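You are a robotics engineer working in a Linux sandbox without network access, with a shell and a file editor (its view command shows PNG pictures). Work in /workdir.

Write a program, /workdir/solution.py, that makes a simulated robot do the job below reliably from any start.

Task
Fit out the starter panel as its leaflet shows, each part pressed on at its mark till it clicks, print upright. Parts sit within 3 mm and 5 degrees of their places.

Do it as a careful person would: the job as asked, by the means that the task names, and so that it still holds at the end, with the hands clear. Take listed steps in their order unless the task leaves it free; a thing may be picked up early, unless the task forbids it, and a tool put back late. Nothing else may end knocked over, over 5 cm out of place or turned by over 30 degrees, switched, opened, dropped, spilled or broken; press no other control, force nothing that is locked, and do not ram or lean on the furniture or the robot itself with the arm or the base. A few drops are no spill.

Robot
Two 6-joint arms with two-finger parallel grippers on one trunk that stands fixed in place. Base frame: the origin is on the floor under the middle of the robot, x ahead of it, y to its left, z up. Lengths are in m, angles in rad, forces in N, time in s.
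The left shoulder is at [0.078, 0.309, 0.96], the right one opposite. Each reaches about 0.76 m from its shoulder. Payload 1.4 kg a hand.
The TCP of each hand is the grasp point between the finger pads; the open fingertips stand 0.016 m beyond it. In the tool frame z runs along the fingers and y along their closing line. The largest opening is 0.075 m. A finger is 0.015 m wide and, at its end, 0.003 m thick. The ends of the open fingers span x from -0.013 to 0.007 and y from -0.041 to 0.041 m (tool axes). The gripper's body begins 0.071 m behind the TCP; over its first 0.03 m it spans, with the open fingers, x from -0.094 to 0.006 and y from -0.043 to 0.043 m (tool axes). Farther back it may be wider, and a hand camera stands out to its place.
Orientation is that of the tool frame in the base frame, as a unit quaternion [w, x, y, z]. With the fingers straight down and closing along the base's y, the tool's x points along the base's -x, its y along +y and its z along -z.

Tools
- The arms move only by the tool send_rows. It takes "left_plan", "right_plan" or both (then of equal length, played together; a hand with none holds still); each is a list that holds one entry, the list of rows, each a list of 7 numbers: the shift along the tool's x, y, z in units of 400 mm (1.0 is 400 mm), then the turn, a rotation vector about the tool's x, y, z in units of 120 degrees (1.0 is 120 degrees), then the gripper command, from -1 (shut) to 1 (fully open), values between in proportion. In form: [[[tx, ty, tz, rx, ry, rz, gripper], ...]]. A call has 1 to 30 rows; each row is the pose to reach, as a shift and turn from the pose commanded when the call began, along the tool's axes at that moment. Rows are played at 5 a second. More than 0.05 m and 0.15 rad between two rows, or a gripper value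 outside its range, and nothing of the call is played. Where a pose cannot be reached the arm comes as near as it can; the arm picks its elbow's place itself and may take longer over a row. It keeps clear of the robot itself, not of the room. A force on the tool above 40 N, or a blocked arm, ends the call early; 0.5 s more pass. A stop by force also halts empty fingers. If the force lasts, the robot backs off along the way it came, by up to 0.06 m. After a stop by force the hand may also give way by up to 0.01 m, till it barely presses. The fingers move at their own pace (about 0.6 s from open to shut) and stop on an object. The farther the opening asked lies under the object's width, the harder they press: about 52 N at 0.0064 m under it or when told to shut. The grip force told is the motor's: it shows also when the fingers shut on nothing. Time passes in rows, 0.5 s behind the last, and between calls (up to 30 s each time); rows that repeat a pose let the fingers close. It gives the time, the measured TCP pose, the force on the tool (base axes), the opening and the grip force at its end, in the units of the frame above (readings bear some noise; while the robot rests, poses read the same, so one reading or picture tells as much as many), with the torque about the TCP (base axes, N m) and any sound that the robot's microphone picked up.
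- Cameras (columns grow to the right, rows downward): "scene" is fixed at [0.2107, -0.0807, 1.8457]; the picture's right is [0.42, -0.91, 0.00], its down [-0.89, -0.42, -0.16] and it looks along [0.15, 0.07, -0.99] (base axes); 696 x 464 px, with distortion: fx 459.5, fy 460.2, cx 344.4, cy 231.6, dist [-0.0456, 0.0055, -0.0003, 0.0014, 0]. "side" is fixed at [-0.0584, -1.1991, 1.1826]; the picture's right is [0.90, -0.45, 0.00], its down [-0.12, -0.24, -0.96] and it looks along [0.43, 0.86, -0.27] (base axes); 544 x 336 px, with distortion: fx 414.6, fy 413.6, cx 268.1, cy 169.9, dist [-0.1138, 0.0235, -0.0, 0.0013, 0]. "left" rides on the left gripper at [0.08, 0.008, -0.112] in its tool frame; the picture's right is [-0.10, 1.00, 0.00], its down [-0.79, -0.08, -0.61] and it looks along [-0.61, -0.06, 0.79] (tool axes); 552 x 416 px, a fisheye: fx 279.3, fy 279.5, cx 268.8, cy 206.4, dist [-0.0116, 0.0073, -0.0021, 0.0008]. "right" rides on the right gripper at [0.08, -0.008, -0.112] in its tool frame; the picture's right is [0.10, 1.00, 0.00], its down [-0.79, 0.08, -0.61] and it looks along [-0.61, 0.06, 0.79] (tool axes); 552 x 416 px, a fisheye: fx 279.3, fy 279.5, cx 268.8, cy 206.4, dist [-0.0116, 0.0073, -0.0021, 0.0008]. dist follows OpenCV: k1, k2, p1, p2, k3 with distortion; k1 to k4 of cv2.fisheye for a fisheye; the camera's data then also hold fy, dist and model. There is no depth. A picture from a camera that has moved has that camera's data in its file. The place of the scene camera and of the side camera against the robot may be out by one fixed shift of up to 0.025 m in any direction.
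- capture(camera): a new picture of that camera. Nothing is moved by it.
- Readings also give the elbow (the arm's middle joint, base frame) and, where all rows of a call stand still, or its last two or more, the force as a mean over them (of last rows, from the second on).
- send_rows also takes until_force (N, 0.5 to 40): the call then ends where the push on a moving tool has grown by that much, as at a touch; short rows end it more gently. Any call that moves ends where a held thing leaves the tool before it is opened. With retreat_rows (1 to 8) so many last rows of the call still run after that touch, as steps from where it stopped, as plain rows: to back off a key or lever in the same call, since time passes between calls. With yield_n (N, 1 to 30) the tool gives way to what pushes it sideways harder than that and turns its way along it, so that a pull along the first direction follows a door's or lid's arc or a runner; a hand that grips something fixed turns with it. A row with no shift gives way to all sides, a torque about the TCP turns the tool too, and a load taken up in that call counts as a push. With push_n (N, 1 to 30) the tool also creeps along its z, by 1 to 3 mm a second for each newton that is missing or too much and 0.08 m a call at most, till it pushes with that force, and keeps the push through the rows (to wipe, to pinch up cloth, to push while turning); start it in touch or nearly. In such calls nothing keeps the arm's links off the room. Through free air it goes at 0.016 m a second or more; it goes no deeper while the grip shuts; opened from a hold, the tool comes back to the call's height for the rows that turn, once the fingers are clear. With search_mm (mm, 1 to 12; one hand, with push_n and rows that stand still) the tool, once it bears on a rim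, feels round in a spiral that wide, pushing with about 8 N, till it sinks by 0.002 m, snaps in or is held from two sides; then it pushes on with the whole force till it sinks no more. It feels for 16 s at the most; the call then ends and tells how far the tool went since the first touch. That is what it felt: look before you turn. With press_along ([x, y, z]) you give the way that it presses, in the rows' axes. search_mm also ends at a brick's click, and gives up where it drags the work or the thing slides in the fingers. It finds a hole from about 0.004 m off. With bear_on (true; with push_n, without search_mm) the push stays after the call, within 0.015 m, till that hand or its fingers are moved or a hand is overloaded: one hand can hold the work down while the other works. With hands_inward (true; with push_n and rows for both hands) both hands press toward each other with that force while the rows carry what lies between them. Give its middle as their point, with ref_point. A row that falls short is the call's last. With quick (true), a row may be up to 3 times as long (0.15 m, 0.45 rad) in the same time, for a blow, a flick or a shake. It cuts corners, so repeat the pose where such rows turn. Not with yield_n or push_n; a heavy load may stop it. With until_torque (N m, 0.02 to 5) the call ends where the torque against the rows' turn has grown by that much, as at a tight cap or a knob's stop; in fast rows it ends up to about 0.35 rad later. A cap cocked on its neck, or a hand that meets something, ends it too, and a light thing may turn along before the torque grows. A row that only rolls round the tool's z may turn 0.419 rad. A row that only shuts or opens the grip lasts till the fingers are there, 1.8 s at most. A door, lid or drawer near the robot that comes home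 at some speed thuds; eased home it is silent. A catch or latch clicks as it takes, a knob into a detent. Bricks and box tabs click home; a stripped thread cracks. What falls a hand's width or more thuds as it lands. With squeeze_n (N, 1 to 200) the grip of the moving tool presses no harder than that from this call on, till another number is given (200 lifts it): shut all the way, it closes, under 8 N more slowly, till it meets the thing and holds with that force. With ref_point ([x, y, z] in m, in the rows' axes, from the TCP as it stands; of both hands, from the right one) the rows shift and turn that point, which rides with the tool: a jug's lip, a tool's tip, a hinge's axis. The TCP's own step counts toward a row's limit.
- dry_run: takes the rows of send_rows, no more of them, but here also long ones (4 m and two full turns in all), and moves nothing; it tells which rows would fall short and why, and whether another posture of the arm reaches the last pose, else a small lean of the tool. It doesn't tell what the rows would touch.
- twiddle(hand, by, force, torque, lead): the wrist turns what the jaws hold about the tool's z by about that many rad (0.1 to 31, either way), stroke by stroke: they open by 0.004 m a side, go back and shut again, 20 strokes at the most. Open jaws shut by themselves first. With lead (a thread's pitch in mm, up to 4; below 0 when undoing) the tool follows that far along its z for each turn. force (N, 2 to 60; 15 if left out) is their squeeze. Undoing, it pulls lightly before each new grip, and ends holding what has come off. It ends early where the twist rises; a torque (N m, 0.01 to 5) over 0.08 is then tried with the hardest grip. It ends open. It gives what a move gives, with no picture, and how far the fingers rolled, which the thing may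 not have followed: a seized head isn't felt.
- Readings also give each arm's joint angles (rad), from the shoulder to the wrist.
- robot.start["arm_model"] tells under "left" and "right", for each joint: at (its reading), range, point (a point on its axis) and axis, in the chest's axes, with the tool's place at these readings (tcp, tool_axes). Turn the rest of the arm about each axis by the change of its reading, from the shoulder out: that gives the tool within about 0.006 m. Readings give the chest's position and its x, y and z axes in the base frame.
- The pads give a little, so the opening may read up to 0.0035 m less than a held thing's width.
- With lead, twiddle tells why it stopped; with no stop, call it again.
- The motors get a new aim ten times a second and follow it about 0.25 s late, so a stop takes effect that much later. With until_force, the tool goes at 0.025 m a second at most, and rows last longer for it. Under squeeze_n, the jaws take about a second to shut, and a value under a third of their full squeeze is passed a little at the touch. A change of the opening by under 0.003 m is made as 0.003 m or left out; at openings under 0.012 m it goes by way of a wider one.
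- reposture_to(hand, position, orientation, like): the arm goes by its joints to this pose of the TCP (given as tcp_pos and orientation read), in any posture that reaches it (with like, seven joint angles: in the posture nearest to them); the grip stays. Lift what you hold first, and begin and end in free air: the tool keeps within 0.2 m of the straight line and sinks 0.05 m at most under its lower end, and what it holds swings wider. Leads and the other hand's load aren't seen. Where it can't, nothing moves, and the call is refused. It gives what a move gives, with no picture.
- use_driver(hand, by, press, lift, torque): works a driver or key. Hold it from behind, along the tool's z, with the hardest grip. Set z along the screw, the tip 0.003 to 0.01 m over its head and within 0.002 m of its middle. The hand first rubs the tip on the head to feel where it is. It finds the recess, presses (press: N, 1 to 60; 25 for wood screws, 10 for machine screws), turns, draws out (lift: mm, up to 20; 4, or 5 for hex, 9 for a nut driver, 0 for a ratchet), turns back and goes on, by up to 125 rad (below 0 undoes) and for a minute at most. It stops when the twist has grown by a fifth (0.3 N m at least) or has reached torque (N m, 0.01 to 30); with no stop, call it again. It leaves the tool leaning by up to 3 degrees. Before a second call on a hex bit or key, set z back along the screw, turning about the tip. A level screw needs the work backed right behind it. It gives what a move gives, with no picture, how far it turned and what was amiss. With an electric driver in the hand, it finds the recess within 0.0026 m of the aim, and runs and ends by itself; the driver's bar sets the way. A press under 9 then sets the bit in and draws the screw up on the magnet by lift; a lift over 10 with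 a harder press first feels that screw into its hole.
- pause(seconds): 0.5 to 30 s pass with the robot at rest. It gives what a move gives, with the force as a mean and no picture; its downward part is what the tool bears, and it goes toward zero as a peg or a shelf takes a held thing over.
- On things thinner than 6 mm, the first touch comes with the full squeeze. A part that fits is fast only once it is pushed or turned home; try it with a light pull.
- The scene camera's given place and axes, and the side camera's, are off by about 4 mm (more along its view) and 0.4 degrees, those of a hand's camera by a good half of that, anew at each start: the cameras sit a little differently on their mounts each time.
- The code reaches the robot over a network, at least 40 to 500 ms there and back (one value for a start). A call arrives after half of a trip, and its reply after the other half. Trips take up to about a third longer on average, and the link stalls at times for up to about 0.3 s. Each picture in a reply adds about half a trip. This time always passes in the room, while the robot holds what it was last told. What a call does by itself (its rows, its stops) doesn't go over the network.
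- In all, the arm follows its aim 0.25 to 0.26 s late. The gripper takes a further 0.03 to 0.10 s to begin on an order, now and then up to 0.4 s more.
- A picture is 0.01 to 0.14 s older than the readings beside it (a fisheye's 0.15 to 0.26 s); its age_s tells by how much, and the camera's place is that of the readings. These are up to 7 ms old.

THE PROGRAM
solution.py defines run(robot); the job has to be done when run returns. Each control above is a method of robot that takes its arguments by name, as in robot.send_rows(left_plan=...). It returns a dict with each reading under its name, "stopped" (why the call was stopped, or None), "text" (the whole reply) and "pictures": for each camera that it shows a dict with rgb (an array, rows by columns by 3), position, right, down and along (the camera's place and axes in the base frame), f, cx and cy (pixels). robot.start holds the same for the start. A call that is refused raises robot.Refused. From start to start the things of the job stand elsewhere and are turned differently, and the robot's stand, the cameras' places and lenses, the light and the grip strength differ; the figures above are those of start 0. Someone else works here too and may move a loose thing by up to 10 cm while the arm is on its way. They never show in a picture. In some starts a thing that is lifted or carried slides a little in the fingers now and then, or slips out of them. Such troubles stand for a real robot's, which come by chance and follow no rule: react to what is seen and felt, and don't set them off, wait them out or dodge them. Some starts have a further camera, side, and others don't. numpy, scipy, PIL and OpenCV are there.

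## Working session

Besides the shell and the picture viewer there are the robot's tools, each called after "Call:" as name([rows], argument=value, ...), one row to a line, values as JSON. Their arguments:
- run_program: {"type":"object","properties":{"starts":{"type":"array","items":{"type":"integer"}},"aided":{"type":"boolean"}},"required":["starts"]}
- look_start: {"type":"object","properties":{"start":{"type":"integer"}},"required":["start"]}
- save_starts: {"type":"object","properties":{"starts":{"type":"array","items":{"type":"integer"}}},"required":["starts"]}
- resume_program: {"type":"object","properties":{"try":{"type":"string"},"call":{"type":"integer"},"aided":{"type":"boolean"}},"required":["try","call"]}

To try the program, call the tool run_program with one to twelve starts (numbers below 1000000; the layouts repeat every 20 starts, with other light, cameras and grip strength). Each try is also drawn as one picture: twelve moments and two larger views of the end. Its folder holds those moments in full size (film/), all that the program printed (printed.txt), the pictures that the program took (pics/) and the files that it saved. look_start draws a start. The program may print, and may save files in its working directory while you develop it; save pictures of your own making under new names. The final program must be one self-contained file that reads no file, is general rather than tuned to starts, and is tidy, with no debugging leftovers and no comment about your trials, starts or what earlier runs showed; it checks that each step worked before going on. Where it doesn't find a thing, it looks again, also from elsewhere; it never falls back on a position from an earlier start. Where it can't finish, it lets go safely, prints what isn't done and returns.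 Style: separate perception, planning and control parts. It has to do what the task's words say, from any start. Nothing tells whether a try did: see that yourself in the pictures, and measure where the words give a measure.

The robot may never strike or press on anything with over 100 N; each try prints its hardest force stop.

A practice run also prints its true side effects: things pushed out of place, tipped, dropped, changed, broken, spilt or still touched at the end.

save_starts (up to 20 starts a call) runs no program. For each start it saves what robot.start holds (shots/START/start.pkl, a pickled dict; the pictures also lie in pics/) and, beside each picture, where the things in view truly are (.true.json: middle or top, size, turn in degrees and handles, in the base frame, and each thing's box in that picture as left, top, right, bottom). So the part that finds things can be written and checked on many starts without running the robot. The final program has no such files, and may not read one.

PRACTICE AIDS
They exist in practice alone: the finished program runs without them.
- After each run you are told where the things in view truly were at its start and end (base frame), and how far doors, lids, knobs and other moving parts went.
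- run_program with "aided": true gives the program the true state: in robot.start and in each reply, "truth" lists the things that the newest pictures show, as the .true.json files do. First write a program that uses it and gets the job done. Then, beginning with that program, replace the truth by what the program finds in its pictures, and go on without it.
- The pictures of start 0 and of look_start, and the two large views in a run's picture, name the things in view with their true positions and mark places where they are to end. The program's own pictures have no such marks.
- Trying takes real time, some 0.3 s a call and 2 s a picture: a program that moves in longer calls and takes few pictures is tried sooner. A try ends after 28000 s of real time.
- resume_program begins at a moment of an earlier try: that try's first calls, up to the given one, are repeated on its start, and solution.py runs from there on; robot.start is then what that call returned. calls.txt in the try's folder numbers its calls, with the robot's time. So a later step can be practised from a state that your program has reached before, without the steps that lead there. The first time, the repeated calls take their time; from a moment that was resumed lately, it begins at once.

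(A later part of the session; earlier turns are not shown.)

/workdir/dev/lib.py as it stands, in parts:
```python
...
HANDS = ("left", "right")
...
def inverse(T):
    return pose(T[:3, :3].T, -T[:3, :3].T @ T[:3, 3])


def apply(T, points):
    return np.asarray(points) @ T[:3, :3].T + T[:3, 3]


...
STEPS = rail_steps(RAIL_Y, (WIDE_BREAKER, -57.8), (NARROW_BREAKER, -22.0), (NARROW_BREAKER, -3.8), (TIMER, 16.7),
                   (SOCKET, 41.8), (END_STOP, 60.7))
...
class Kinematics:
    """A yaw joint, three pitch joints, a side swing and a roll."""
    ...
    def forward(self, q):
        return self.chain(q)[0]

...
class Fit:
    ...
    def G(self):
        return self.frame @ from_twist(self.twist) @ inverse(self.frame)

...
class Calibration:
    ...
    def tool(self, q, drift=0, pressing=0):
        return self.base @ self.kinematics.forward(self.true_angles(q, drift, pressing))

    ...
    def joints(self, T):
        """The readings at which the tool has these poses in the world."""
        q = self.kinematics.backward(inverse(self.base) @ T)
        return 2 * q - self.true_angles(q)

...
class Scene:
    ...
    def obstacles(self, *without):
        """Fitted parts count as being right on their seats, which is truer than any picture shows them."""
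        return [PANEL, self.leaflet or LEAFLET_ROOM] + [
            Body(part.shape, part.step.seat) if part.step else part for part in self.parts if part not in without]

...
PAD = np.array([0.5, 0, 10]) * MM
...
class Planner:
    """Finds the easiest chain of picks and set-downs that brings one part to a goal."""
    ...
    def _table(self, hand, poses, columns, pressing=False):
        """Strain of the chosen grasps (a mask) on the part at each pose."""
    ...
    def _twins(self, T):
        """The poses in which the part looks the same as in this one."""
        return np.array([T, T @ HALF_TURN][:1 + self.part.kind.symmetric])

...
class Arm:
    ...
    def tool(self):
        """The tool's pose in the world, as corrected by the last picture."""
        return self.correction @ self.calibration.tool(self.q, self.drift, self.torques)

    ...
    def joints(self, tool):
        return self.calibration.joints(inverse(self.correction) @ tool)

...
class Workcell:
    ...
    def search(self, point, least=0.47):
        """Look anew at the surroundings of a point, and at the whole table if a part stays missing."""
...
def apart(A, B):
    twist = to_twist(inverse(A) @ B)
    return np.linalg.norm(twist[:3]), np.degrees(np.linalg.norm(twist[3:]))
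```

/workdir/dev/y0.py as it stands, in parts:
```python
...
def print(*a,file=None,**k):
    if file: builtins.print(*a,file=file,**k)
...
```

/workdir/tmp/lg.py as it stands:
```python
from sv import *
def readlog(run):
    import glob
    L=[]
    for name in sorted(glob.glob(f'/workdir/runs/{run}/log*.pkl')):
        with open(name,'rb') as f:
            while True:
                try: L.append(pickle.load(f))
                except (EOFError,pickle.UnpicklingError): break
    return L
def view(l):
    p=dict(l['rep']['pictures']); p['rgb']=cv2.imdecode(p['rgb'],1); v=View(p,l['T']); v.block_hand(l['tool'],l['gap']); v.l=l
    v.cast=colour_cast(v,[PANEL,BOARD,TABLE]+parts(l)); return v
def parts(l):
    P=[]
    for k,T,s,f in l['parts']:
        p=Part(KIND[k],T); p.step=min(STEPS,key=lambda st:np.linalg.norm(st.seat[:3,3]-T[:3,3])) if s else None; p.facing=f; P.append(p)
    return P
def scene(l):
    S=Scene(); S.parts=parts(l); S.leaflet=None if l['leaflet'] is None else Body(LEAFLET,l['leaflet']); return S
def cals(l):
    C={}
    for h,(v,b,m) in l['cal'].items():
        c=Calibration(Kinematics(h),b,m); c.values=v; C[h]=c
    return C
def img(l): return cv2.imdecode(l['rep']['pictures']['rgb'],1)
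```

```bash
cd /workdir/tmp && cat u4.py q4.py u5.py ed.py; ls ../runs | tail -30
```

```text
from lg import *
L=readlog(sys.argv[1]); k=int(sys.argv[2])
print([j['range'] for j in L[0]['rep']['arm_model']['right']['joints']] if 'joints' in L[0]['rep']['arm_model']['right'] else L[0]['rep']['arm_model']['right'].keys())
l=[l for l in L if l.get('step')==k][0]; n=l['n']
while 'T' not in L[n]: n-=1
l=L[n]; S=scene(l); C=cals(l); st=STEPS[k]; part=[p for p in S.loose if p.kind is st.kind][0]
print('leaflet',S.leaflet.T[:3,3],S.leaflet.T[:3,2], S.leaflet.T[:3,0])
P=Planner(C,S.obstacles(part),part); G=P.grasps
for h in HANDS:
    print(h,C[h].values[6:12]*1000,(C[h].base@shift(C[h].kinematics.foot))[:3,3]*1000)
    t=P._table(h,st.seat[None],True,True)[0]; tools=st.seat@G.T; q=C[h].joints(tools); pad=carry(G.T,PAD[None])[:,0]
    ab=tools.copy(); ab[:,2,3]+=HOVER; qa=C[h].joints(ab)
    sel=np.flatnonzero((np.abs(G.T[:,1,1])>.9)&(G.T[:,2,2]<-.3)&(np.abs(pad-np.array(eval(sys.argv[3]))*MM).max(1)<MM))
    for i in sorted(sel,key=lambda i:(G.T[i,1,1]>0,G.T[i,0,2])):
        c,r,own=P.spaces[h].spheres(q[i:i+1],G.width[i:i+1]+JAW_ROOM)
        e=finger_edges(tools[i:i+1],G.width[i:i+1])
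        if q[i,2]>.26: print('  z %.2f y %d'%(G.T[i,0,2],round(G.T[i,1,1])),q[i],'up %.2f'%qa[i,2],'cost %.1f'%t[i],'room %.1f'%(1000*room(c,r,P.obstacles)[0]),'leaf %.0f'%(1000*room(c,r,[S.leaflet])[0]),'edge %.1f'%(1000*room(e,.5*MM,P.obstacles)[0]),'slip %.1f'%(1000*room(e-FINGER_SLIP*Z,MM,P.obstacles)[0]))
from lg import *
np.set_printoptions(precision=1,formatter={'float':lambda x:'%5.1f'%x})
def world(L):
    c=[t for t in L[0]['rep']['truth'] if t['name']=='rail contactor'][0]['centre']
    E=[t for l in L[-40:] for t in l['rep'].get('truth',[]) if t['name']=='rail contactor']
    return pose(about(Z,-90),(c[0]+.055,c[1]-.185,.7368))
def trace(L,a,b):
    last=None
    for l in L[:b+1]:
        if 'step' in l: step=STEPS[l['step']]
        if 'held_T' in l: last=l
        if l['n']<a or last is None: continue
        seat=step.seat; h=last['cam']; c=cals(last)[h]; T=last['held_T']; r=l['rep']
        tr=[t for t in r.get('truth',[]) if NAMES.get(t['name']) is step.kind]
        t=min(tr,key=lambda t:np.linalg.norm(apply(inverse(W),t['centre'])-apply(T,step.kind.shape.middle))) if tr else None
        TR=['true',(apply(inverse(W),t['centre'])-apply(seat,step.kind.shape.middle))*1000,t.get('yaw'),t.get('tilt')] if t else []
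        if 'T' in l:
            print(l['n'],'  seen',(T[:3,3]-seat[:3,3])*1000,*TR,r.get('heard','')); continue
        e=l.get('follow') or l.get('nudge'); q=e[4] if e else np.delete(r[h+'_joint angles'],2)
        T=last['tool']@inverse(c.tool(last['q'],0,last['torques']))@c.tool(q,0,l['tq'])@inverse(last['tool'])@T
        J=c.jacobian(q,apply(inverse(last['tool']),last['held_T'][:3,3]))[:3]
        print(l['n'],'f' if 'follow' in l else 'n' if 'nudge' in l else ' ','read',(T[:3,3]-seat[:3,3])*1000,*TR,'ask %.0f'%(l['tq']@np.linalg.pinv(J))[2],'Fz %.0f'%r[h+'_wrist_force'][2],r.get('heard',''),(r['stopped'] or '')[:50])
if __name__=='__main__':
  for s in sys.argv[1:]:
    if 'start' in s:
        L=readlog(s); W=world(L); continue
    trace(L,*map(int,s.split(','))); print()
from lg import *
import q3,q4,os
def get(s):
    f='cache_at_%s.pkl'%s
    if os.path.exists(f): return pickle.load(open(f,'rb'))
    L=readlog(s); W=q4.world(L); A=q3.attempts('../runs/'+s)
    for a in A:
        st=STEPS[a['step']]; a['tr']=[]; a['run']=s; h={'L':'left','R':'right'}[a['hand']]; n=a['n']
        while 'q' not in L[n]: n-=1
        a['q']=L[n]['q']
        l=L[n]; a['tool']=l['tool']; a['held']=l['parts'][l['load']][1]; a['cal']=l['cal'][h]
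        if a['step']==16: continue
        for l in L[n:n+18]:
            r=l['rep']; tr=[t for t in r.get('truth',[]) if NAMES.get(t['name']) is st.kind]
            if not tr: continue
            d,t=min([(apply(inverse(W),t['centre'])-apply(st.seat,st.kind.shape.middle),t) for t in tr],key=lambda x:np.linalg.norm(x[0][:2]))
            if 'T' in l and l['n']>n: break
            a['tr'].append(dict(d=d*1000,yaw=t.get('yaw'),tilt=t.get('tilt'),F=r.get(h+'_wrist_force'),heard=r.get('heard'),tq=l['tq'],nudge=l.get('nudge'),n=l['n']))
    pickle.dump(A,open(f,'wb')); return A
def line(a):
    T=a['tr']; free=[t for t in T if not np.any(t['tq'])]; pr=[t for t in T if np.any(t['tq']) and t['nudge']]
    pre=[t for t in T if not np.any(t['tq']) and (not pr or t['n']<pr[0]['n'])]
    f=lambda t:'%.0f,%.0f,%.0f'%tuple(t['d']+(0,0,.3))
    return '%s %2d%s%d #%d z%.1f,%.1f %s b%s | %s > %s | %s t%s y%.0f %s'%(a['run'][9:],a['step'],a['hand'],a['k'],a['n'],*a['z'][:2],'cL' if a['tool'][0,0]<-.3 else 'cR' if a['tool'][0,0]>.3 else 'c-',a.get('bias',''),f(T[0]),f(pre[-1]),' '.join(f(t)+'*'*bool(t['heard']) for t in pr),T[-1]['tilt'],T[-1]['yaw']%180-90,'OK' if a['ok'] else 'no')
if __name__=='__main__':
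    runs=[r for r in sorted(os.listdir('../runs')) if r[:3] in sys.argv[1].split(',')]
    A=[a for r in runs for a in get(r)]
    for k in range(5): S=[a['ok'] for a in A if a['k']==k]; print('attempt',k,sum(S),'/',len(S))
    for lo,hi in ((-1,-.65),(-.65,-.45),(-.45,-.25),(-.25,-.08),(-.08,.08),(.08,.3),(.3,1)):
        print((lo,hi),[(h,sum(S),len(S)) for h in 'LR' for S in [[a['ok'] for a in A if a['k']==0 and a['hand']==h and lo<a['z'][0]<=hi and a['step']<14]]])
    for a in A:
        if a['tr'] and not a['ok']: print(line(a))
def sub(f,a,b,n=1):
    import glob; p=glob.glob('/workdir/src/'+f+'*')[0] if '/' not in f else '/workdir/'+f
    s=open(p).read(); assert s.count(a)>=1 and (n==0 or s.count(a)==n),(f,a,s.count(a)); open(p,'w').write(s.replace(a,b))
def between(f,a,z,b):
    import glob; p=glob.glob('/workdir/src/'+f+'*')[0] if '/' not in f else '/workdir/'+f
    s=open(p).read(); assert s.count(a)==1,(f,a,s.count(a)); i=s.index(a); j=s.index(z,i+1) if z else len(s); open(p,'w').write(s[:i]+b+s[j:])
022_start76
022_start83
022_start85
022_start88
023_start100
023_start103
023_start105
023_start108
023_start111
023_start113
023_start94
023_start95
023_start96
023_start97
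023_start98
023_start99
024_start120
024_start121
024_start122
024_start124
024_start126
024_start127
024_start128
024_start129
024_start130
024_start132
024_start136
024_start146
025_start120
025_start136
```

```bash
cd /workdir && cat src/e_vision.py | sed -n 1,220p
```

```text
# =============================================================================
# Perception: pictures, and fitting the models' edges to them
# =============================================================================

class View:
    """One picture with its lens, its camera's pose in the world and its usable pixels."""

    def __init__(self, picture, T):
        self.rgb = np.asarray(picture["rgb"], np.float32)
        self.T = T
        self.fisheye = picture.get("model") == "fisheye"
        self.focal = np.array([picture["f"], picture.get("fy", picture["f"])])
        self.centre = np.array([picture["cx"], picture["cy"]])
        self.dist = np.array(picture.get("dist", np.zeros(5)), float)
        self.usable = np.zeros(self.rgb.shape[:2], np.uint8)
        self.usable[2:-2, 2:-2] = 1
        if self.fisheye:
            rows, columns = np.indices(self.usable.shape)
            self.usable[np.hypot(columns - self.centre[0], rows - self.centre[1]) > 0.97 * self.focal[0]] = 0

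    @property
    def eye(self):
        return self.T[:3, 3]

    def project(self, points):
        x, y, z = np.moveaxis((points - self.eye) @ self.T[:3, :3], -1, 0)
        k = self.dist
        if self.fisheye:
            r = np.hypot(x, y) + 1e-12
            t = np.minimum(np.arctan2(r, z), 1.6)
            s = t * t
            scale = t * (1 + s * (k[0] + s * (k[1] + s * (k[2] + s * k[3])))) / r
            u, v = x * scale, y * scale
        else:
            z = np.maximum(z, 0.5 * np.hypot(x, y) + 1e-9)
            x, y = x / z, y / z
            s = x * x + y * y
            scale = 1 + s * (k[0] + s * (k[1] + s * k[4]))
            u = x * scale + 2 * k[2] * x * y + k[3] * (s + 2 * x * x)
            v = y * scale + k[2] * (s + 2 * y * y) + 2 * k[3] * x * y
        return np.stack([u, v], -1) * self.focal + self.centre

    def rays(self, pixels):
        K = np.array([[self.focal[0], 0, self.centre[0]], [0, self.focal[1], self.centre[1]], [0, 0, 1]])
        undistort = cv2.fisheye.undistortPoints if self.fisheye else cv2.undistortPoints
        flat = undistort(np.array(pixels, float).reshape(-1, 1, 2), K, self.dist)[:, 0]
        return unit(np.c_[flat, np.ones(len(flat))]) @ self.T[:3, :3].T

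    def sees(self, points):
        return lookup(self.usable, self.project(points)) > 0

    def block(self, corners, margin=2):
        """Rule out the pixels that a convex solid with these corners covers."""
        share = np.linspace(0, 1, 7)[:, None, None, None]
        pixels = self.project((corners[:, None] * share + corners[None] * (1 - share)).reshape(-1, 3))
        hull = cv2.convexHull(pixels.round().astype(np.int32))
        cv2.fillConvexPoly(self.usable, hull, 0)
        cv2.polylines(self.usable, [hull], True, 0, 2 * margin)

    def block_hand(self, tool, gap):
        for side in SIDES:
            for corners in finger_corners(side, gap):
                self.block(apply(tool, corners))
        self.block(apply(tool, np.where(CORNER_SIGNS, (7, 65, -62), (-94, -65, -140)) * MM))


def lookup(image, pixels):
    """Nearest-pixel values; places beyond the picture read its border."""
    columns = np.clip(pixels[..., 0] + 0.5, 0, image.shape[1] - 1).astype(int)
    rows = np.clip(pixels[..., 1] + 0.5, 0, image.shape[0] - 1).astype(int)
    return image[rows, columns]


class Outline:
    """The edge samples of some bodies that one view shows, and the contrast due at each."""

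    STEP = 0.5

    def __init__(self, view, bodies, others):
        self.view = view
        points = np.vstack([apply(b.T, b.shape.edge_points) for b in bodies])
        tangents = np.vstack([b.shape.edge_tangents @ b.T[:3, :3].T for b in bodies])
        printed = np.concatenate([b.shape.edge_printed for b in bodies])
        everything = list(bodies) + list(others)
        reach = np.linalg.norm(points - view.eye, axis=1)
        rays = (points - view.eye) / reach[:, None]
        across = np.cross(rays, tangents)
        length = np.linalg.norm(across, axis=1)
        keep = np.flatnonzero(view.sees(points) & (length > 0.25))
        keep = keep[cast(everything, view.eye, rays[keep], True)[0] > reach[keep] - 1.2 * MM]
        self.points, self.tangents, self.printed = points[keep], tangents[keep], printed[keep]
        aside = unit(across[keep]) * 1.3 / view.focal[0]
        (_, before, _), (_, after, _) = (cast(everything, view.eye, unit(rays[keep] + s * aside)) for s in (-1, 1))
        known = (np.minimum(before, after) >= 0) & (np.maximum(before, after) != PAINT["unknown"])
        contrast = np.log((PAINT_RGB[after] + 15) / (PAINT_RGB[before] + 15)) * known[:, None]
        brightness = contrast.mean(1)
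        hue = contrast - brightness[:, None]
        self.brighter = np.sign(brightness) * (np.abs(brightness) > 0.75)
        self.hue = unit(hue) * (np.linalg.norm(hue, axis=1, keepdims=True) > 0.2)
        self.weight = length[keep] * np.where((before != after) | self.printed, 1.0, 0.5)

    def measure(self, G, frame, reach):
        """With the bodies moved by G: how each sample shifts across its edge (pixels) for a twist
        about `frame`, and the edge strength (0 to 1) in steps across it, up to `reach` pixels."""
        view = self.view
        points, tangents = apply(G, self.points), self.tangents @ G[:3, :3].T
        across = unit(np.cross(points - view.eye, tangents))
        pixels, ahead, beside = view.project(np.array([points, points + 1e-4 * tangents, points + 1e-4 * across]))
        along = unit(ahead - pixels)
        normal = along[:, ::-1] * (1, -1)
        gain = ((beside - pixels) * normal).sum(1, keepdims=True) / 1e-4
        normal = normal * np.sign(gain)
        push = (np.abs(gain) * across) @ frame[:3, :3]
        jacobian = np.c_[push, np.cross(apply(inverse(frame), points), push)]

        offsets = np.arange(-reach - 3, reach + 3.01, self.STEP)
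        grid = pixels[:, None] + normal[:, None] * offsets[:, None]
        profile = sum(cv2.remap(view.rgb, (grid + k * along[:, None]).astype(np.float32), None, cv2.INTER_LINEAR)
                      for k in (-1.2, 0, 1.2)) / 3
        taps = np.arange(-4, 5)
        kernel = taps * np.exp(-taps ** 2 / 5.0)
        slope = cv2.filter2D(profile, -1, (kernel / (kernel @ taps) / self.STEP)[None])
        slope /= cv2.blur(profile, (25, 1), borderType=cv2.BORDER_REPLICATE) + 15
        brightness = slope.mean(2)
        wrong_way = brightness * self.brighter[:, None] < 0
        strength = np.abs(brightness) * np.where(wrong_way, 0.15, 1.0)
        hue_change = np.einsum("nkc,nc->nk", slope, self.hue)
        strength = np.maximum(strength * np.where(self.hue.any(1), 0.5, 1.0)[:, None] + 1.2 * hue_change, 0)
        if self.printed.any():
            level = cv2.GaussianBlur(profile[self.printed].mean(2), (5, 1), 1.0) + 15
            rims = np.roll(level, 4, 1), np.roll(level, -4, 1)
            strength[self.printed] = np.maximum((rims[0] + rims[1] - np.abs(rims[0] - rims[1]) / 2) / 2 / level - 1, 0)
        strength = strength * lookup(view.usable, grid)
        return jacobian, (strength / (strength + 0.06))[:, 6:-6]

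    @classmethod
    def peaks(cls, strength, spread):
        """Offset and height of the most likely edge along each profile."""
        offsets = (np.arange(strength.shape[1]) - strength.shape[1] // 2)[1:-1] * cls.STEP
        left, middle, right = strength[:, :-2], strength[:, 1:-1], strength[:, 2:]
        crest = (middle >= left) & (middle > right)
        best = (middle ** 2 * crest * np.exp(-0.5 * (offsets / spread) ** 2)).argmax(1)
        left, middle, right, crest = (a[np.arange(len(best)), best] for a in (left, middle, right, crest))
        fraction = np.clip(0.5 * (left - right) / (left - 2 * middle + right - 1e-9), -1, 1)
        return offsets[best] + cls.STEP * fraction, middle * crest


class Fit:
    """Moves bodies as one till their edges lie on those in the views.

    `doubt` is how far they may be out, as the deviations or the covariance of a twist about `frame`.
    Afterwards G is the motion in the world, `match` the share of the edges that were found and
    `information` what the edges tell about the twist."""

    def __init__(self, views, bodies, others, frame, doubt):
        self.frame = frame
        self.root = np.diag(doubt) if np.ndim(doubt) == 1 else np.linalg.cholesky(doubt)
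        self.prior = np.linalg.inv(self.root @ self.root.T)
        self.twist, self.information = np.zeros(6), np.zeros((6, 6))
        self.match, self.weight = 0.0, np.zeros(0)
        for searching in (True, False):
            moved = [Body(b.shape, self.G @ b.T) for b in bodies]
            self.traced_at = self.G
            self.outlines = [o for o in (Outline(v, moved, others) for v in views) if len(o.points) > 5]
            if not self.outlines:
                return
            self.weight = np.concatenate([o.weight for o in self.outlines])
            if searching:
                self._search()
            for spread in (3.0, 2.0) if searching else (1.5, 1.0):
                self._refine(spread)

    @property
    def G(self):
        return self.frame @ from_twist(self.twist) @ inverse(self.frame)

    @property
    def covariance(self):
        return np.linalg.inv(self.information + self.prior)

    def _measure(self, reach):
        results = [o.measure(self.G @ inverse(self.traced_at), self.frame, reach) for o in self.outlines]
        return np.vstack([r[0] for r in results]), np.vstack([r[1] for r in results])

    def _search(self):
        """Random search over the whole range of doubt, so that nearby wrong edges don't trap the fit."""
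        doubt = np.percentile(np.linalg.norm(self._measure(1)[0] @ self.root, axis=1), 80)
        if doubt < 1:
            return
        reach = int(min(2.5 * doubt + 2, 36))
        jacobian, strength = self._measure(reach)
        pick = slice(None, None, len(jacobian) // 300 + 1)
        jacobian, strength, weight = jacobian[pick] @ self.root, strength[pick], self.weight[pick]
        random = np.random.default_rng(0)
        best = np.zeros((1, 6))
        for scale in (1.0, 0.5, 0.25, 0.12):
            blur = max(0.6, 0.3 * scale * min(doubt, 12)) / Outline.STEP
            soft = cv2.dilate(strength.astype(np.float32) ** 2, np.ones((1, 2 * int(blur / 2) + 1)))
            soft = cv2.GaussianBlur(soft, (6 * int(blur) + 1, 1), blur)
            soft[:, [0, -1]] = 0
            trials = np.vstack([best, best[random.integers(len(best), size=500)] + scale * random.normal(size=(500, 6))])
            index = np.clip((trials @ jacobian.T + reach) / Outline.STEP + 0.5, 0, soft.shape[1] - 1).astype(int)
            score = soft[np.arange(len(soft)), index] @ weight / weight.sum() - 0.003 * (trials ** 2).sum(1)
            best = trials[np.argsort(-score)[:10]]
        self.twist = self.root @ best[0]

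    def _refine(self, spread):
        jacobian, strength = self._measure(int(2 * spread + 1))
        offsets, height = Outline.peaks(strength, spread)
        trust = self.weight * np.clip((height - 0.12) / 0.3, 0, 1)
        noise = 0.4 ** 2 * max(3.0, trust.sum() / 60)
        step = np.zeros(6)
        for _ in range(4):
            weight = trust / (1 + ((offsets - jacobian @ step) / (0.6 * spread)) ** 2) ** 2 / noise
            self.information = jacobian.T @ (weight[:, None] * jacobian)
            step = self.covariance @ (jacobian.T @ (weight * offsets) - self.prior @ self.twist)
        self.twist = to_twist(from_twist(step) @ from_twist(self.twist))
        self.match = trust @ np.exp(-0.5 * ((offsets - jacobian @ step) / 0.7) ** 2) / self.weight.sum()
```

```bash
cd /workdir/tmp && cat lg.py; cat > v1.py <<'E'
from lg import *
import os
runs=[r for r in sorted(os.listdir('../runs')) if r[:3] in sys.argv[1].split(',')]
corn=np.array([(x,y,0) for x in (-.1,.1) for y in (-.1,.1)])
for r in runs:
    L=readlog(r); M=[]; B0={}; D={h:[] for h in HANDS}
    for l in L:
        if 'follow' in l:
            h,a,b,aim,q=l['follow']; K=Kinematics(h)
            if np.abs(b-a).max()>.2: M.append((apart(K.forward(b),K.forward(q))[0]*1000,l['n']))
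        if 'cal' in l and l['parts']:
            h=l['cam']; b=l['cal'][h][1]; B0.setdefault(h,b)
            D[h].append((np.linalg.norm((apply(b@inverse(B0[h]),corn)-corn)[:,:2],axis=1).max()*1000,l['n']))
    m=np.array(M)[:,0]
    print(r,'follow miss p50 %.1f p99 %.1f'%tuple(np.percentile(m,[50,99])),[('%.0f'%a,n) for a,n in M if a>7],'| base drift',{h:'%.1f@%d'%max(D[h]) for h in HANDS})
E
python v1.py 022,025
```

```text
from sv import *
def readlog(run):
    import glob
    L=[]
    for name in sorted(glob.glob(f'/workdir/runs/{run}/log*.pkl')):
        with open(name,'rb') as f:
            while True:
                try: L.append(pickle.load(f))
                except (EOFError,pickle.UnpicklingError): break
    return L
def view(l):
    p=dict(l['rep']['pictures']); p['rgb']=cv2.imdecode(p['rgb'],1); v=View(p,l['T']); v.block_hand(l['tool'],l['gap']); v.l=l
    v.cast=colour_cast(v,[PANEL,BOARD,TABLE]+parts(l)); return v
def parts(l):
    P=[]
    for k,T,s,f in l['parts']:
        p=Part(KIND[k],T); p.step=min(STEPS,key=lambda st:np.linalg.norm(st.seat[:3,3]-T[:3,3])) if s else None; p.facing=f; P.append(p)
    return P
def scene(l):
    S=Scene(); S.parts=parts(l); S.leaflet=None if l['leaflet'] is None else Body(LEAFLET,l['leaflet']); return S
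def cals(l):
    C={}
    for h,(v,b,m) in l['cal'].items():
        c=Calibration(Kinematics(h),b,m); c.values=v; C[h]=c
    return C
def img(l): return cv2.imdecode(l['rep']['pictures']['rgb'],1)
022_start61 follow miss p50 1.7 p99 6.6 [('7', 480)] | base drift {'left': '2.3@179', 'right': '2.0@1029'}
022_start62 follow miss p50 1.5 p99 6.9 [('11', 194)] | base drift {'left': '1.6@197', 'right': '2.6@143'}
022_start64 follow miss p50 2.3 p99 8.4 [('9', 150), ('11', 218), ('8', 743), ('7', 990)] | base drift {'left': '1.8@198', 'right': '5.0@807'}
022_start66 follow miss p50 2.5 p99 8.3 [('35', 258), ('7', 862), ('9', 1304)] | base drift {'left': '5.6@150', 'right': '3.6@1364'}
022_start67 follow miss p50 2.4 p99 13.7 [('9', 42), ('8', 344), ('14', 468), ('20', 508)] | base drift {'left': '2.4@997', 'right': '3.3@452'}
022_start69 follow miss p50 1.9 p99 6.8 [('9', 104)] | base drift {'left': '4.5@266', 'right': '2.9@527'}
022_start70 follow miss p50 2.5 p99 7.9 [('9', 78), ('8', 264), ('8', 322), ('7', 731)] | base drift {'left': '2.6@378', 'right': '5.1@970'}
022_start72 follow miss p50 2.2 p99 6.5 [('35', 187)] | base drift {'left': '2.1@504', 'right': '2.5@431'}
022_start76 follow miss p50 2.3 p99 7.8 [('8', 74), ('13', 155), ('8', 227)] | base drift {'left': '2.5@324', 'right': '6.2@420'}
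022_start83 follow miss p50 2.1 p99 7.2 [('7', 467), ('14', 747), ('7', 873)] | base drift {'left': '1.8@198', 'right': '3.6@802'}
022_start85 follow miss p50 2.6 p99 10.5 [('7', 57), ('8', 59), ('7', 73), ('21', 169), ('11', 254), ('8', 668), ('7', 787), ('8', 928), ('8', 1052)] | base drift {'left': '4.6@195', 'right': '4.4@908'}
022_start88 follow miss p50 1.9 p99 6.3 [('17', 250)] | base drift {'left': '2.4@211', 'right': '2.0@372'}
025_start120 follow miss p50 2.2 p99 7.7 [('9', 79), ('8', 1911), ('8', 1914), ('17', 2090), ('7', 2120), ('17', 2211)] | base drift {'left': '20.6@2297', 'right': '21.3@951'}
025_start136 follow miss p50 2.2 p99 7.9 [('8', 173), ('11', 809), ('7', 944), ('7', 1096)] | base drift {'left': '2.8@960', 'right': '8.1@540'}
```

```bash
cd /workdir/tmp && cat > v2.py <<'E'
import re,glob,collections
rows=[]
for f in sorted(glob.glob('../runs/02[0125]_*/out.txt')):
    last=None; cur=None
    for line in open(f):
        m=re.search(r'   at \[.*\] ([\d.]+)',line)
        if m: last=float(m.group(1))
        if '   low ' in line: cur=[last,False,f[8:20]]; rows.append(cur)
        if 'click at' in line and cur: cur[1]=True
for lo,hi in ((0,.75),(.75,1),(1,1.5),(1.5,2),(2,2.5),(2.5,3),(3,4),(4,99)):
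    S=[r[1] for r in rows if lo<=r[0]<hi]; print(lo,hi,sum(S),len(S))
E
python v2.py; grep -n -B3 -A6 "f16.9" ../runs/025_start120/out.txt | cut -c1-260
```

```text
0 0.75 146 194
0.75 1 24 31
1 1.5 41 47
1.5 2 13 17
2 2.5 7 8
2.5 3 2 2
3 4 1 2
4 99 1 3
800-f1.4     #2089 m0.70 e0.8      confirm contact block 0.63 moved 1.0 1.1
801-   SEATED contact block [   0.5    1.    -0.5  -12.1  -25.1 3136.8]
802-STEP 15 orange relay right down cost 17.2 at [255.4 112.    2.6] up [-1.  0.  0.] z [-0.2  0.1 -1. ] pad [ 0.   3.8 20.5] y [0. 0. 1.] # 2089 cpu 440 min 77
803:f16.9     #2091 m0.53 e1.1      confirm orange relay 0.85 moved 4.2 1.9
804-f6.9 6.9 5.0 6.7 6.3 5.0 6.0   SETBACK something is in the way of the right hand
805-  SEARCH [255.2 116.2   2.5] []
806-f3.1     #2100 m0.97 e10.0f4.9     #2103 m0.75 e2.1f2.4     #2105 m0.42 e3.1f2.5     #2107 m0.48 e2.9f1.4     #2109 m0.46 e2.1      confirm orange relay 0.34 moved 1.6 0.4
807-f1.8     #2111 m0.62 e4.0f3.0     #2113 m0.68 e0.8f1.5     #2115 m0.59 e2.2f0.3     #2117 m0.65 e3.0f4.4     #2119 m0.72 e1.2f6.4     #2121 m0.54 e1.3f1.8     #2123 m0.64 e0.7f3.0     #2125 m0.63 e0.8f1.9     #2127 m0.50 e0.6f2.1     #2129 m0.47 e0.0f3.5  
808-  DEAD END
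809-  SEARCH [0. 0. 0.] ['orange relay']
```

```bash
cd /workdir/tmp && cat > v3.py <<'E'
from lg import *
np.set_printoptions(precision=2,suppress=True,linewidth=200)
for s in sys.argv[1:]:
    if 'start' in s: L=readlog(s); print(s); continue
    a,b=map(int,s.split(','))
    for l in L[a:b+1]:
        e=l.get('follow') or l.get('nudge')
        if e:
            h,a_,b_,aim,q=e
            print(l['n'],h[0],'F' if 'follow' in l else 'n','goal',b_,'travel',(b_-a_),'miss',np.round((q-b_)*1000).astype(int),'F',np.round(l['rep'][h+'_wrist_force']).astype(int))
        else: print(l['n'],l['kind'])
E
python v3.py 022_start66 258,260 022_start67 508,510 022_start72 187,189 022_start85 169,171 022_start88 250,252 025_start120 2090,2094 2211,2214
```

```text
022_start66
258 l F goal [ 0.55  1.22  0.37  1.37  1.33 -0.95] travel [-0.11  0.73 -0.36  0.13  0.62 -0.52] miss [  5 -48 178 -23 -38  12] F [-12   5   3]
259 capture
260 send_rows
022_start67
509 reposture_to
510 r F goal [0.42 0.78 1.22 1.33 1.5  0.35] travel [ 1.02  0.73 -0.38  0.04 -0.07  0.35] miss [11 -7 13  5 -6  5] F [-10  -4   0]
511 capture
022_start72
187 l F goal [ 0.68  1.22  0.38  1.4   1.39 -0.89] travel [ 0.2   0.33 -0.32  0.48  0.22 -0.15] miss [  2  -2 123 -24  -6  -2] F [-8  5 -1]
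188 capture
189 l F goal [ 0.67  1.12  0.71  1.18  1.39 -0.9 ] travel [-0.01 -0.1   0.21 -0.2   0.01 -0.01] miss [-1 -9  8  0  1 -6] F [12 -9 -1]
022_start85
169 l F goal [ 0.54  1.17  0.48  1.37  1.45 -1.06] travel [-0.12  0.73 -0.26  0.15  0.88 -0.05] miss [  1  -1  73 -15   1  -1] F [-11   6  -3]
170 capture
171 l F goal [ 0.52  1.14  0.69  1.19  1.45 -1.07] travel [-0.02 -0.04  0.14 -0.16  0.   -0.02] miss [ 0  3 -4 -1  2  2] F [12 -8 -2]
022_start88
250 l F goal [ 0.67  1.18  0.47  1.36  1.36 -0.86] travel [-0.    0.4  -0.08 -0.1  -0.01 -0.04] miss [  1   3  53 -14  -3  -4] F [ 2 -2  1]
251 capture
252 l F goal [ 0.66  1.12  0.72  1.17  1.36 -0.87] travel [-0.01 -0.06  0.2  -0.17 -0.   -0.01] miss [ 1 -3  4 -1  1 -3] F [11 -9 -2]
025_start120
2090 r F goal [-0.18  1.34  0.47  1.27  1.29  1.67] travel [-0.82  0.43 -0.31 -0.1  -0.25  1.07] miss [-6  9 37 -8  4  3] F [-9  1  0]
2091 capture
2092 r F goal [-0.17  1.4   0.48  1.19  1.28  1.7 ] travel [ 0.01  0.06 -0.03 -0.07 -0.01  0.03] miss [ -1  -3  30 -17  -2   2] F [2 0 1]
2093 r n goal [-0.18  1.4   0.49  1.19  1.27  1.7 ] travel [ 0.    0.   -0.02  0.01 -0.01 -0.  ] miss [ 0 -1 17 -5  0 -2] F [-6  1  0]
2094 r n goal [-0.18  1.4   0.49  1.18  1.27  1.69] travel [ 0.    0.   -0.01  0.    0.   -0.  ] miss [  0   0 -23  13   0  -3] F [-5  1  1]
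2211 r F goal [-0.18  1.33  0.49  1.26  1.28  1.68] travel [ 0.67  0.98 -1.32  0.2  -0.04 -0.01] miss [  9 -60 158 -67  -3  -3] F [-14   3   0]
2212 capture
2213 r F goal [-0.18  1.38  0.52  1.18  1.3   1.69] travel [-0.01  0.11 -0.13 -0.02  0.02  0.01] miss [ -2 -15  37 -23   0   1] F [-5  1  2]
2214 capture
```

```bash
cd /workdir/tmp && grep -h "^STEP [1-5] " ../runs/025_start136/out.txt ../runs/022_start76/out.txt | cut -c1-200; cat > v4.py <<'E'
from lg import *
np.set_printoptions(precision=2,suppress=True,linewidth=200)
L=readlog(sys.argv[1])
for k in map(int,sys.argv[2].split(',')):
  l=[l for l in L if l.get('step')==k][0]; n=l['n']
  while 'T' not in L[n]: n-=1
  l=L[n]; S=scene(l); st=STEPS[k]; part=[p for p in S.loose if p.kind is st.kind][0]
  for roll in (-.08,-.04,0,.04):
    C=cals(l)
    for c in C.values(): c.values=c.values.copy(); c.values[11]=roll
    P=Planner(C,S.obstacles(part),part); G=P.grasps; out=[]
    for h in HANDS:
        goals=P._twins(st.seat); t=P._table(h,goals,True,True); r,i=np.unravel_index((t+G.cost).argmin(),t.shape); tool=goals[r]@G.T[i]
        out+=[h[0],'%.1f'%t[r,i]]+(['z',tool[:3,2],'pad',np.round(apply(G.T[i],PAD)*1000).astype(int),'q',C[h].joints(tool)[[2,4,5]]] if np.isfinite(t[r,i]) else [])
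    print(k,roll,*out)
E
python v4.py 025_start136 0,1,2,3,4,5,15
```

```text
STEP 1 narrow breaker left down cost 43.8 at [-325.4  -55.2   29.7] up [-0.  0.  1.] z [-0.  0. -1.] pad [ 0.   0.  36.5] y [-1. -0.  0.] # 148 cpu 30 min 5
STEP 1 narrow breaker right press cost 41.0 at [-286.5  -48.4   29.4] up [ 0. -0.  1.] z [-0.7  0.6 -0.5] pad [ 0.   0.  56.6] y [ 0. -1. -0.] # 169 cpu 34 min 5
STEP 2 narrow breaker left down cost 44.4 at [-325.5   64.8   29.7] up [-0. -0.  1.] z [ 0.1 -0.  -1. ] pad [ 4.3  0.  56.6] y [ 0. -1.  0.] # 266 cpu 37 min 10
STEP 2 narrow breaker right press cost 40.9 at [-285.2  -48.1   29.3] up [-0.  0.  1.] z [-0.7  0.6 -0.5] pad [ 0.   0.  56.6] y [ 0. -1. -0.] # 285 cpu 39 min 10
STEP 3 timer left down cost 17.0 at [-383.6   10.6    1.8] up [ 1.  -0.   0.2] z [-0.4  0.2 -0.9] pad [ 0.   0.  56.3] y [ 0. -1. -0.] # 369 cpu 42 min 14
STEP 3 timer right press cost 6.6 at [177.7  43.4  27.9] up [0. 0. 1.] z [ 0.3  0.2 -0.9] pad [ 6.4  0.  62.4] y [0. 1. 0.] # 396 cpu 44 min 15
STEP 4 relay socket left down cost 17.7 at [-405.2  -82.8   -3.1] up [-1. -0.  0.] z [ 0.6  0.1 -0.8] pad [-4.   0.  13.2] y [0. 1. 0.] # 444 cpu 49 min 17
STEP 4 relay socket right press cost 6.6 at [163.4 -75.    6.8] up [-0.  0.  1.] z [-0.1 -0.2 -1. ] pad [ 4.   0.  29.3] y [0. 1. 0.] # 468 cpu 52 min 18
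STEP 5 end stop right press cost 5.9 at [215.1 -95.3   9.1] up [ 0. -0.  1.] z [-0.4 -0.  -0.9] pad [ 0.   0.  27.9] y [ 0. -1.  0.] # 540 cpu 57 min 21
STEP 1 narrow breaker left down cost 43.8 at [-325.4  -55.3   29.6] up [-0.  0.  1.] z [-0.  0. -1.] pad [ 0.   0.  36.5] y [-1. -0.  0.] # 131 cpu 32 min 6
STEP 1 narrow breaker right press cost 41.0 at [-287.   -48.2   29.3] up [-0.  0.  1.] z [-0.7  0.6 -0.5] pad [ 0.   0.  56.6] y [ 0. -1. -0.] # 151 cpu 35 min 6
STEP 2 narrow breaker left down cost 18.6 at [-325.4   64.7   29.5] up [-0. -0.  1.] z [ 0.   0.5 -0.9] pad [  0.  -30.5  36.5] y [-1. -0. -0.] # 215 cpu 36 min 10
STEP 2 narrow breaker right press cost 10.6 at [166.2 -79.5  29. ] up [0. 0. 1.] z [-0.6  0.1 -0.8] pad [ 4.3  0.  62.7] y [0. 1. 0.] # 241 cpu 37 min 10
STEP 3 timer left down cost 17.0 at [-383.6   10.6    1.7] up [ 1.  -0.   0.2] z [-0.4  0.2 -0.9] pad [ 0.   0.  56.3] y [ 0. -1. -0.] # 282 cpu 39 min 12
STEP 3 timer left down cost 18.8 at [-441.9   78.3   -5.5] up [ 1. -0. -0.] z [-0.5  0.  -0.9] pad [ 6.4  0.  62.4] y [0. 1. 0.] # 297 cpu 43 min 12
STEP 3 timer left down cost 12.1 at [-241.9   58.4   27.2] up [ 0. -0.  1.] z [ 0.5  0.2 -0.9] pad [ 0.   0.  62.4] y [0. 1. 0.] # 320 cpu 44 min 13
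STEP 3 timer right press cost 7.1 at [165.5 -76.7  27.5] up [ 0. -0.  1.] z [ 0.4 -0.1 -0.9] pad [ 6.4  0.  62.4] y [0. 1. 0.] # 346 cpu 45 min 14
STEP 4 relay socket left down cost 17.8 at [-404.6  -83.    -3. ] up [-1.  0.  0.] z [ 0.6  0.1 -0.8] pad [-4.   0.  13.2] y [0. 1. 0.] # 420 cpu 50 min 18
STEP 4 relay socket right press cost 6.6 at [162.6 -76.3   6.6] up [0. 0. 1.] z [-0.1 -0.2 -1. ] pad [ 4.   0.  29.3] y [0. 1. 0.] # 444 cpu 53 min 18
STEP 5 end stop right press cost 5.9 at [215.1 -95.2   9.4] up [ 0. -0.  1.] z [-0.4 -0.  -0.9] pad [ 0.   0.  27.9] y [0. 1. 0.] # 474 cpu 62 min 20Traceback (most recent call last):
  File "/workdir/tmp/v4.py", line 7, in <module>
    l=L[n]; S=scene(l); st=STEPS[k]; part=[p for p in S.loose if p.kind is st.kind][0]
                                          ~~~~~~~~~~~~~~~~~~~~~~~~~~~~~~~~~~~~~~~~~^^^
IndexError: list index out of range
```

```bash
cd /workdir/tmp && python v4.py 025_start136 1,2,3,4,5,15; python u4.py 025_start136 1 "(0,0,56.6)"; python u4.py 025_start136 1 "(4.3,0,62.7)"
```

```text
1 -0.08 l inf r 30.1 z [-0.87  0.   -0.5 ] pad [ 0  0 57] q [ 1.15  0.66 -0.81]
1 -0.04 l inf r 30.1 z [-0.87  0.   -0.5 ] pad [ 0  0 57] q [ 1.15  0.66 -0.85]
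1 0 l inf r 4.6 z [-0.5   0.   -0.87] pad [ 4  0 63] q [0.88 1.11 2.  ]
1 0.04 l inf r 4.3 z [-0.5   0.   -0.87] pad [ 4  0 63] q [0.88 1.11 1.96]
2 -0.08 l inf r 29.7 z [-0.87  0.   -0.5 ] pad [ 0  0 57] q [ 1.17  0.64 -0.86]
2 -0.04 l inf r 4.0 z [-0.38  0.   -0.92] pad [ 4  0 63] q [0.78 1.23 2.02]
2 0 l inf r 3.8 z [-0.38  0.   -0.92] pad [ 4  0 63] q [0.78 1.23 1.98]
2 0.04 l inf r 3.8 z [-0.38  0.   -0.92] pad [ 4  0 63] q [0.78 1.23 1.94]
3 -0.08 l inf r 3.3 z [-0.38  0.   -0.92] pad [ 6  0 62] q [0.87 1.22 2.02]
3 -0.04 l inf r 2.8 z [-0.38  0.   -0.92] pad [ 6  0 62] q [0.87 1.22 1.98]
3 0 l inf r 2.8 z [-0.38  0.   -0.92] pad [ 6  0 62] q [0.87 1.22 1.94]
3 0.04 l inf r 2.8 z [-0.38  0.   -0.92] pad [ 6  0 62] q [0.87 1.22 1.9 ]
4 -0.08 l inf r 2.6 z [-0.26  0.   -0.97] pad [ 0  0 13] q [0.81 1.35 2.  ]
4 -0.04 l inf r 2.3 z [-0.26  0.   -0.97] pad [ 0  0 13] q [0.81 1.35 1.96]
4 0 l inf r 2.3 z [-0.26  0.   -0.97] pad [ 0  0 13] q [0.81 1.35 1.92]
4 0.04 l inf r 2.3 z [-0.26  0.   -0.97] pad [ 0  0 13] q [0.81 1.35 1.88]
5 -0.08 l inf r 2.4 z [-0.38  0.   -0.92] pad [ 0  0 28] q [0.96 1.21 1.94]
5 -0.04 l inf r 2.4 z [-0.38  0.   -0.92] pad [ 0  0 28] q [0.96 1.21 1.9 ]
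5 0 l inf r 2.4 z [-0.38  0.   -0.92] pad [ 0  0 28] q [0.96 1.21 1.86]
5 0.04 l inf r 2.4 z [-0.38  0.   -0.92] pad [ 0  0 28] q [0.96 1.21 1.82]
15 -0.08 l inf r 2.5 z [-0.38  0.   -0.92] pad [ 0  0 25] q [0.98 1.22 1.98]
15 -0.04 l inf r 2.2 z [-0.26  0.   -0.97] pad [ 0  0 19] q [0.86 1.35 1.96]
15 0 l inf r 2.2 z [-0.38  0.   -0.92] pad [ 0  0 25] q [0.98 1.22 1.9 ]
15 0.04 l inf r 2.2 z [-0.38  0.   -0.92] pad [ 0  0 25] q [0.98 1.22 1.86]
dict_keys(['at', 'range', 'point', 'axis', 'slides', 'tcp', 'tool_axes'])
leaflet [ 0.03  0.21 -0.01] [-0.03  0.5   0.87] [ 1.    0.06 -0.  ]
left [ 6.06 -1.31  8.33  0.93 -4.34 -1.36] [-299.96 -430.57  225.89]
  z 0.26 y -1 [0.36 1.36 0.41 1.26 1.32 1.94] up 0.23 cost inf room 4.7 leaf 30 edge -0.5 slip -1.0
  z 0.38 y -1 [0.33 1.25 0.68 1.06 1.19 1.92] up 0.53 cost inf room 3.9 leaf 30 edge -0.5 slip -1.0
  z 0.50 y -1 [0.29 1.21 0.82 0.93 1.06 1.91] up 0.73 cost inf room 2.3 leaf 30 edge -0.5 slip -1.2
  z 0.61 y -1 [0.26 1.21 0.91 0.81 0.94 1.9 ] up 0.86 cost inf room -3.1 leaf 30 edge -0.9 slip -4.4
  z 0.61 y 1 [ 0.39  1.25  0.61  0.98  0.96 -1.09] up 0.23 cost inf room 6.7 leaf 30 edge -0.5 slip -1.0
  z 0.71 y 1 [ 0.35  1.17  0.81  0.81  0.84 -1.09] up 0.69 cost inf room 6.6 leaf 30 edge -0.5 slip -1.0
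  z 0.79 y 1 [ 0.32  1.13  0.95  0.65  0.71 -1.07] up 0.87 cost inf room 6.6 leaf 30 edge -0.5 slip -1.0
  z 0.87 y 1 [ 0.29  1.11  1.07  0.49  0.58 -1.03] up 1.01 cost inf room 6.3 leaf 30 edge -0.5 slip -1.0
  z 0.92 y 1 [ 0.26  1.11  1.17  0.29  0.46 -0.96] up 1.14 cost inf room 6.3 leaf 30 edge -0.5 slip -1.0
right [ -8.77  -4.18  -8.45  86.75 -32.04 -65.53] [ 303.02 -414.65  219.11]
  z -0.92 y -1 [ 0.35  1.07  1.26  0.02  0.54 -0.73] up 1.24 cost 40.6 room 5.8 leaf 30 edge 0.8 slip 0.3
  z -0.87 y -1 [ 0.38  1.07  1.15  0.25  0.66 -0.82] up 1.10 cost 30.1 room 7.1 leaf 30 edge 0.4 slip -0.1
  z -0.79 y -1 [ 0.41  1.1   1.01  0.46  0.78 -0.88] up 0.93 cost inf room 6.9 leaf 30 edge -0.2 slip -0.7
  z -0.71 y -1 [ 0.45  1.15  0.84  0.65  0.9  -0.91] up 0.71 cost inf room 6.7 leaf 30 edge -0.5 slip -1.0
  z -0.61 y -1 [ 0.48  1.26  0.57  0.87  1.02 -0.92] up 0.24 cost inf room 6.6 leaf 30 edge -0.5 slip -1.0
  z -0.61 y 1 [0.36 1.16 0.99 0.64 0.99 2.08] up 0.93 cost inf room 7.2 leaf 30 edge 0.0 slip -0.5
  z -0.50 y 1 [0.39 1.18 0.87 0.79 1.11 2.08] up 0.78 cost inf room 7.3 leaf 30 edge 0.2 slip -0.3
  z -0.38 y 1 [0.42 1.24 0.69 0.96 1.23 2.09] up 0.51 cost inf room 7.0 leaf 30 edge 0.5 slip 0.0
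dict_keys(['at', 'range', 'point', 'axis', 'slides', 'tcp', 'tool_axes'])
leaflet [ 0.03  0.21 -0.01] [-0.03  0.5   0.87] [ 1.    0.06 -0.  ]
left [ 6.06 -1.31  8.33  0.93 -4.34 -1.36] [-299.96 -430.57  225.89]
  z 0.26 y -1 [0.37 1.42 0.26 1.35 1.32 1.95] up 0.23 cost inf room 6.2 leaf 30 edge -0.5 slip -1.0
  z 0.38 y -1 [0.33 1.26 0.65 1.09 1.19 1.93] up 0.46 cost inf room 5.5 leaf 30 edge -0.5 slip -1.0
  z 0.50 y -1 [0.3  1.21 0.8  0.94 1.07 1.92] up 0.70 cost inf room 4.6 leaf 30 edge -0.5 slip -1.0
  z 0.61 y -1 [0.27 1.2  0.9  0.82 0.94 1.91] up 0.84 cost inf room 1.6 leaf 30 edge -0.5 slip -1.0
  z 0.71 y -1 [0.25 1.2  0.98 0.71 0.81 1.92] up 0.95 cost inf room -7.0 leaf 30 edge -3.3 slip -5.7
  z 0.79 y -1 [0.23 1.22 1.03 0.58 0.68 1.94] up 1.03 cost inf room -13.1 leaf 30 edge -9.2 slip -12.7
  z 0.87 y -1 [0.21 1.25 1.08 0.45 0.55 1.98] up 1.09 cost inf room -13.1 leaf 30 edge -15.8 slip -18.7
  z 0.61 y 1 [ 0.4   1.26  0.56  1.01  0.97 -1.08] up 0.23 cost inf room 8.7 leaf 30 edge 1.9 slip -1.0
right [ -8.77  -4.18  -8.45  86.75 -32.04 -65.53] [ 303.02 -414.65  219.11]
  z -0.61 y -1 [ 0.47  1.24  0.59  0.88  1.02 -0.93] up 0.24 cost inf room 8.2 leaf 30 edge 2.6 slip 1.8
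  z -0.92 y 1 [ 0.28  1.22  1.27 -0.04  0.5   2.29] up 1.31 cost inf room -6.6 leaf 30 edge -1.4 slip -4.4
  z -0.87 y 1 [0.29 1.19 1.22 0.18 0.61 2.18] up 1.23 cost inf room 5.0 leaf 30 edge 4.7 slip 4.0
  z -0.79 y 1 [0.31 1.16 1.16 0.36 0.73 2.12] up 1.15 cost inf room 6.7 leaf 30 edge 4.4 slip 3.9
  z -0.71 y 1 [0.33 1.14 1.09 0.51 0.86 2.09] up 1.05 cost inf room 9.4 leaf 30 edge 4.3 slip 3.8
  z -0.61 y 1 [0.35 1.14 1.   0.65 0.98 2.07] up 0.94 cost inf room 9.4 leaf 30 edge 4.3 slip 3.8
  z -0.50 y 1 [0.38 1.16 0.88 0.8  1.11 2.07] up 0.78 cost inf room 9.5 leaf 30 edge 4.5 slip 4.0
  z -0.38 y 1 [0.41 1.22 0.7  0.97 1.23 2.08] up 0.52 cost inf room 9.6 leaf 30 edge 4.8 slip 4.3
```

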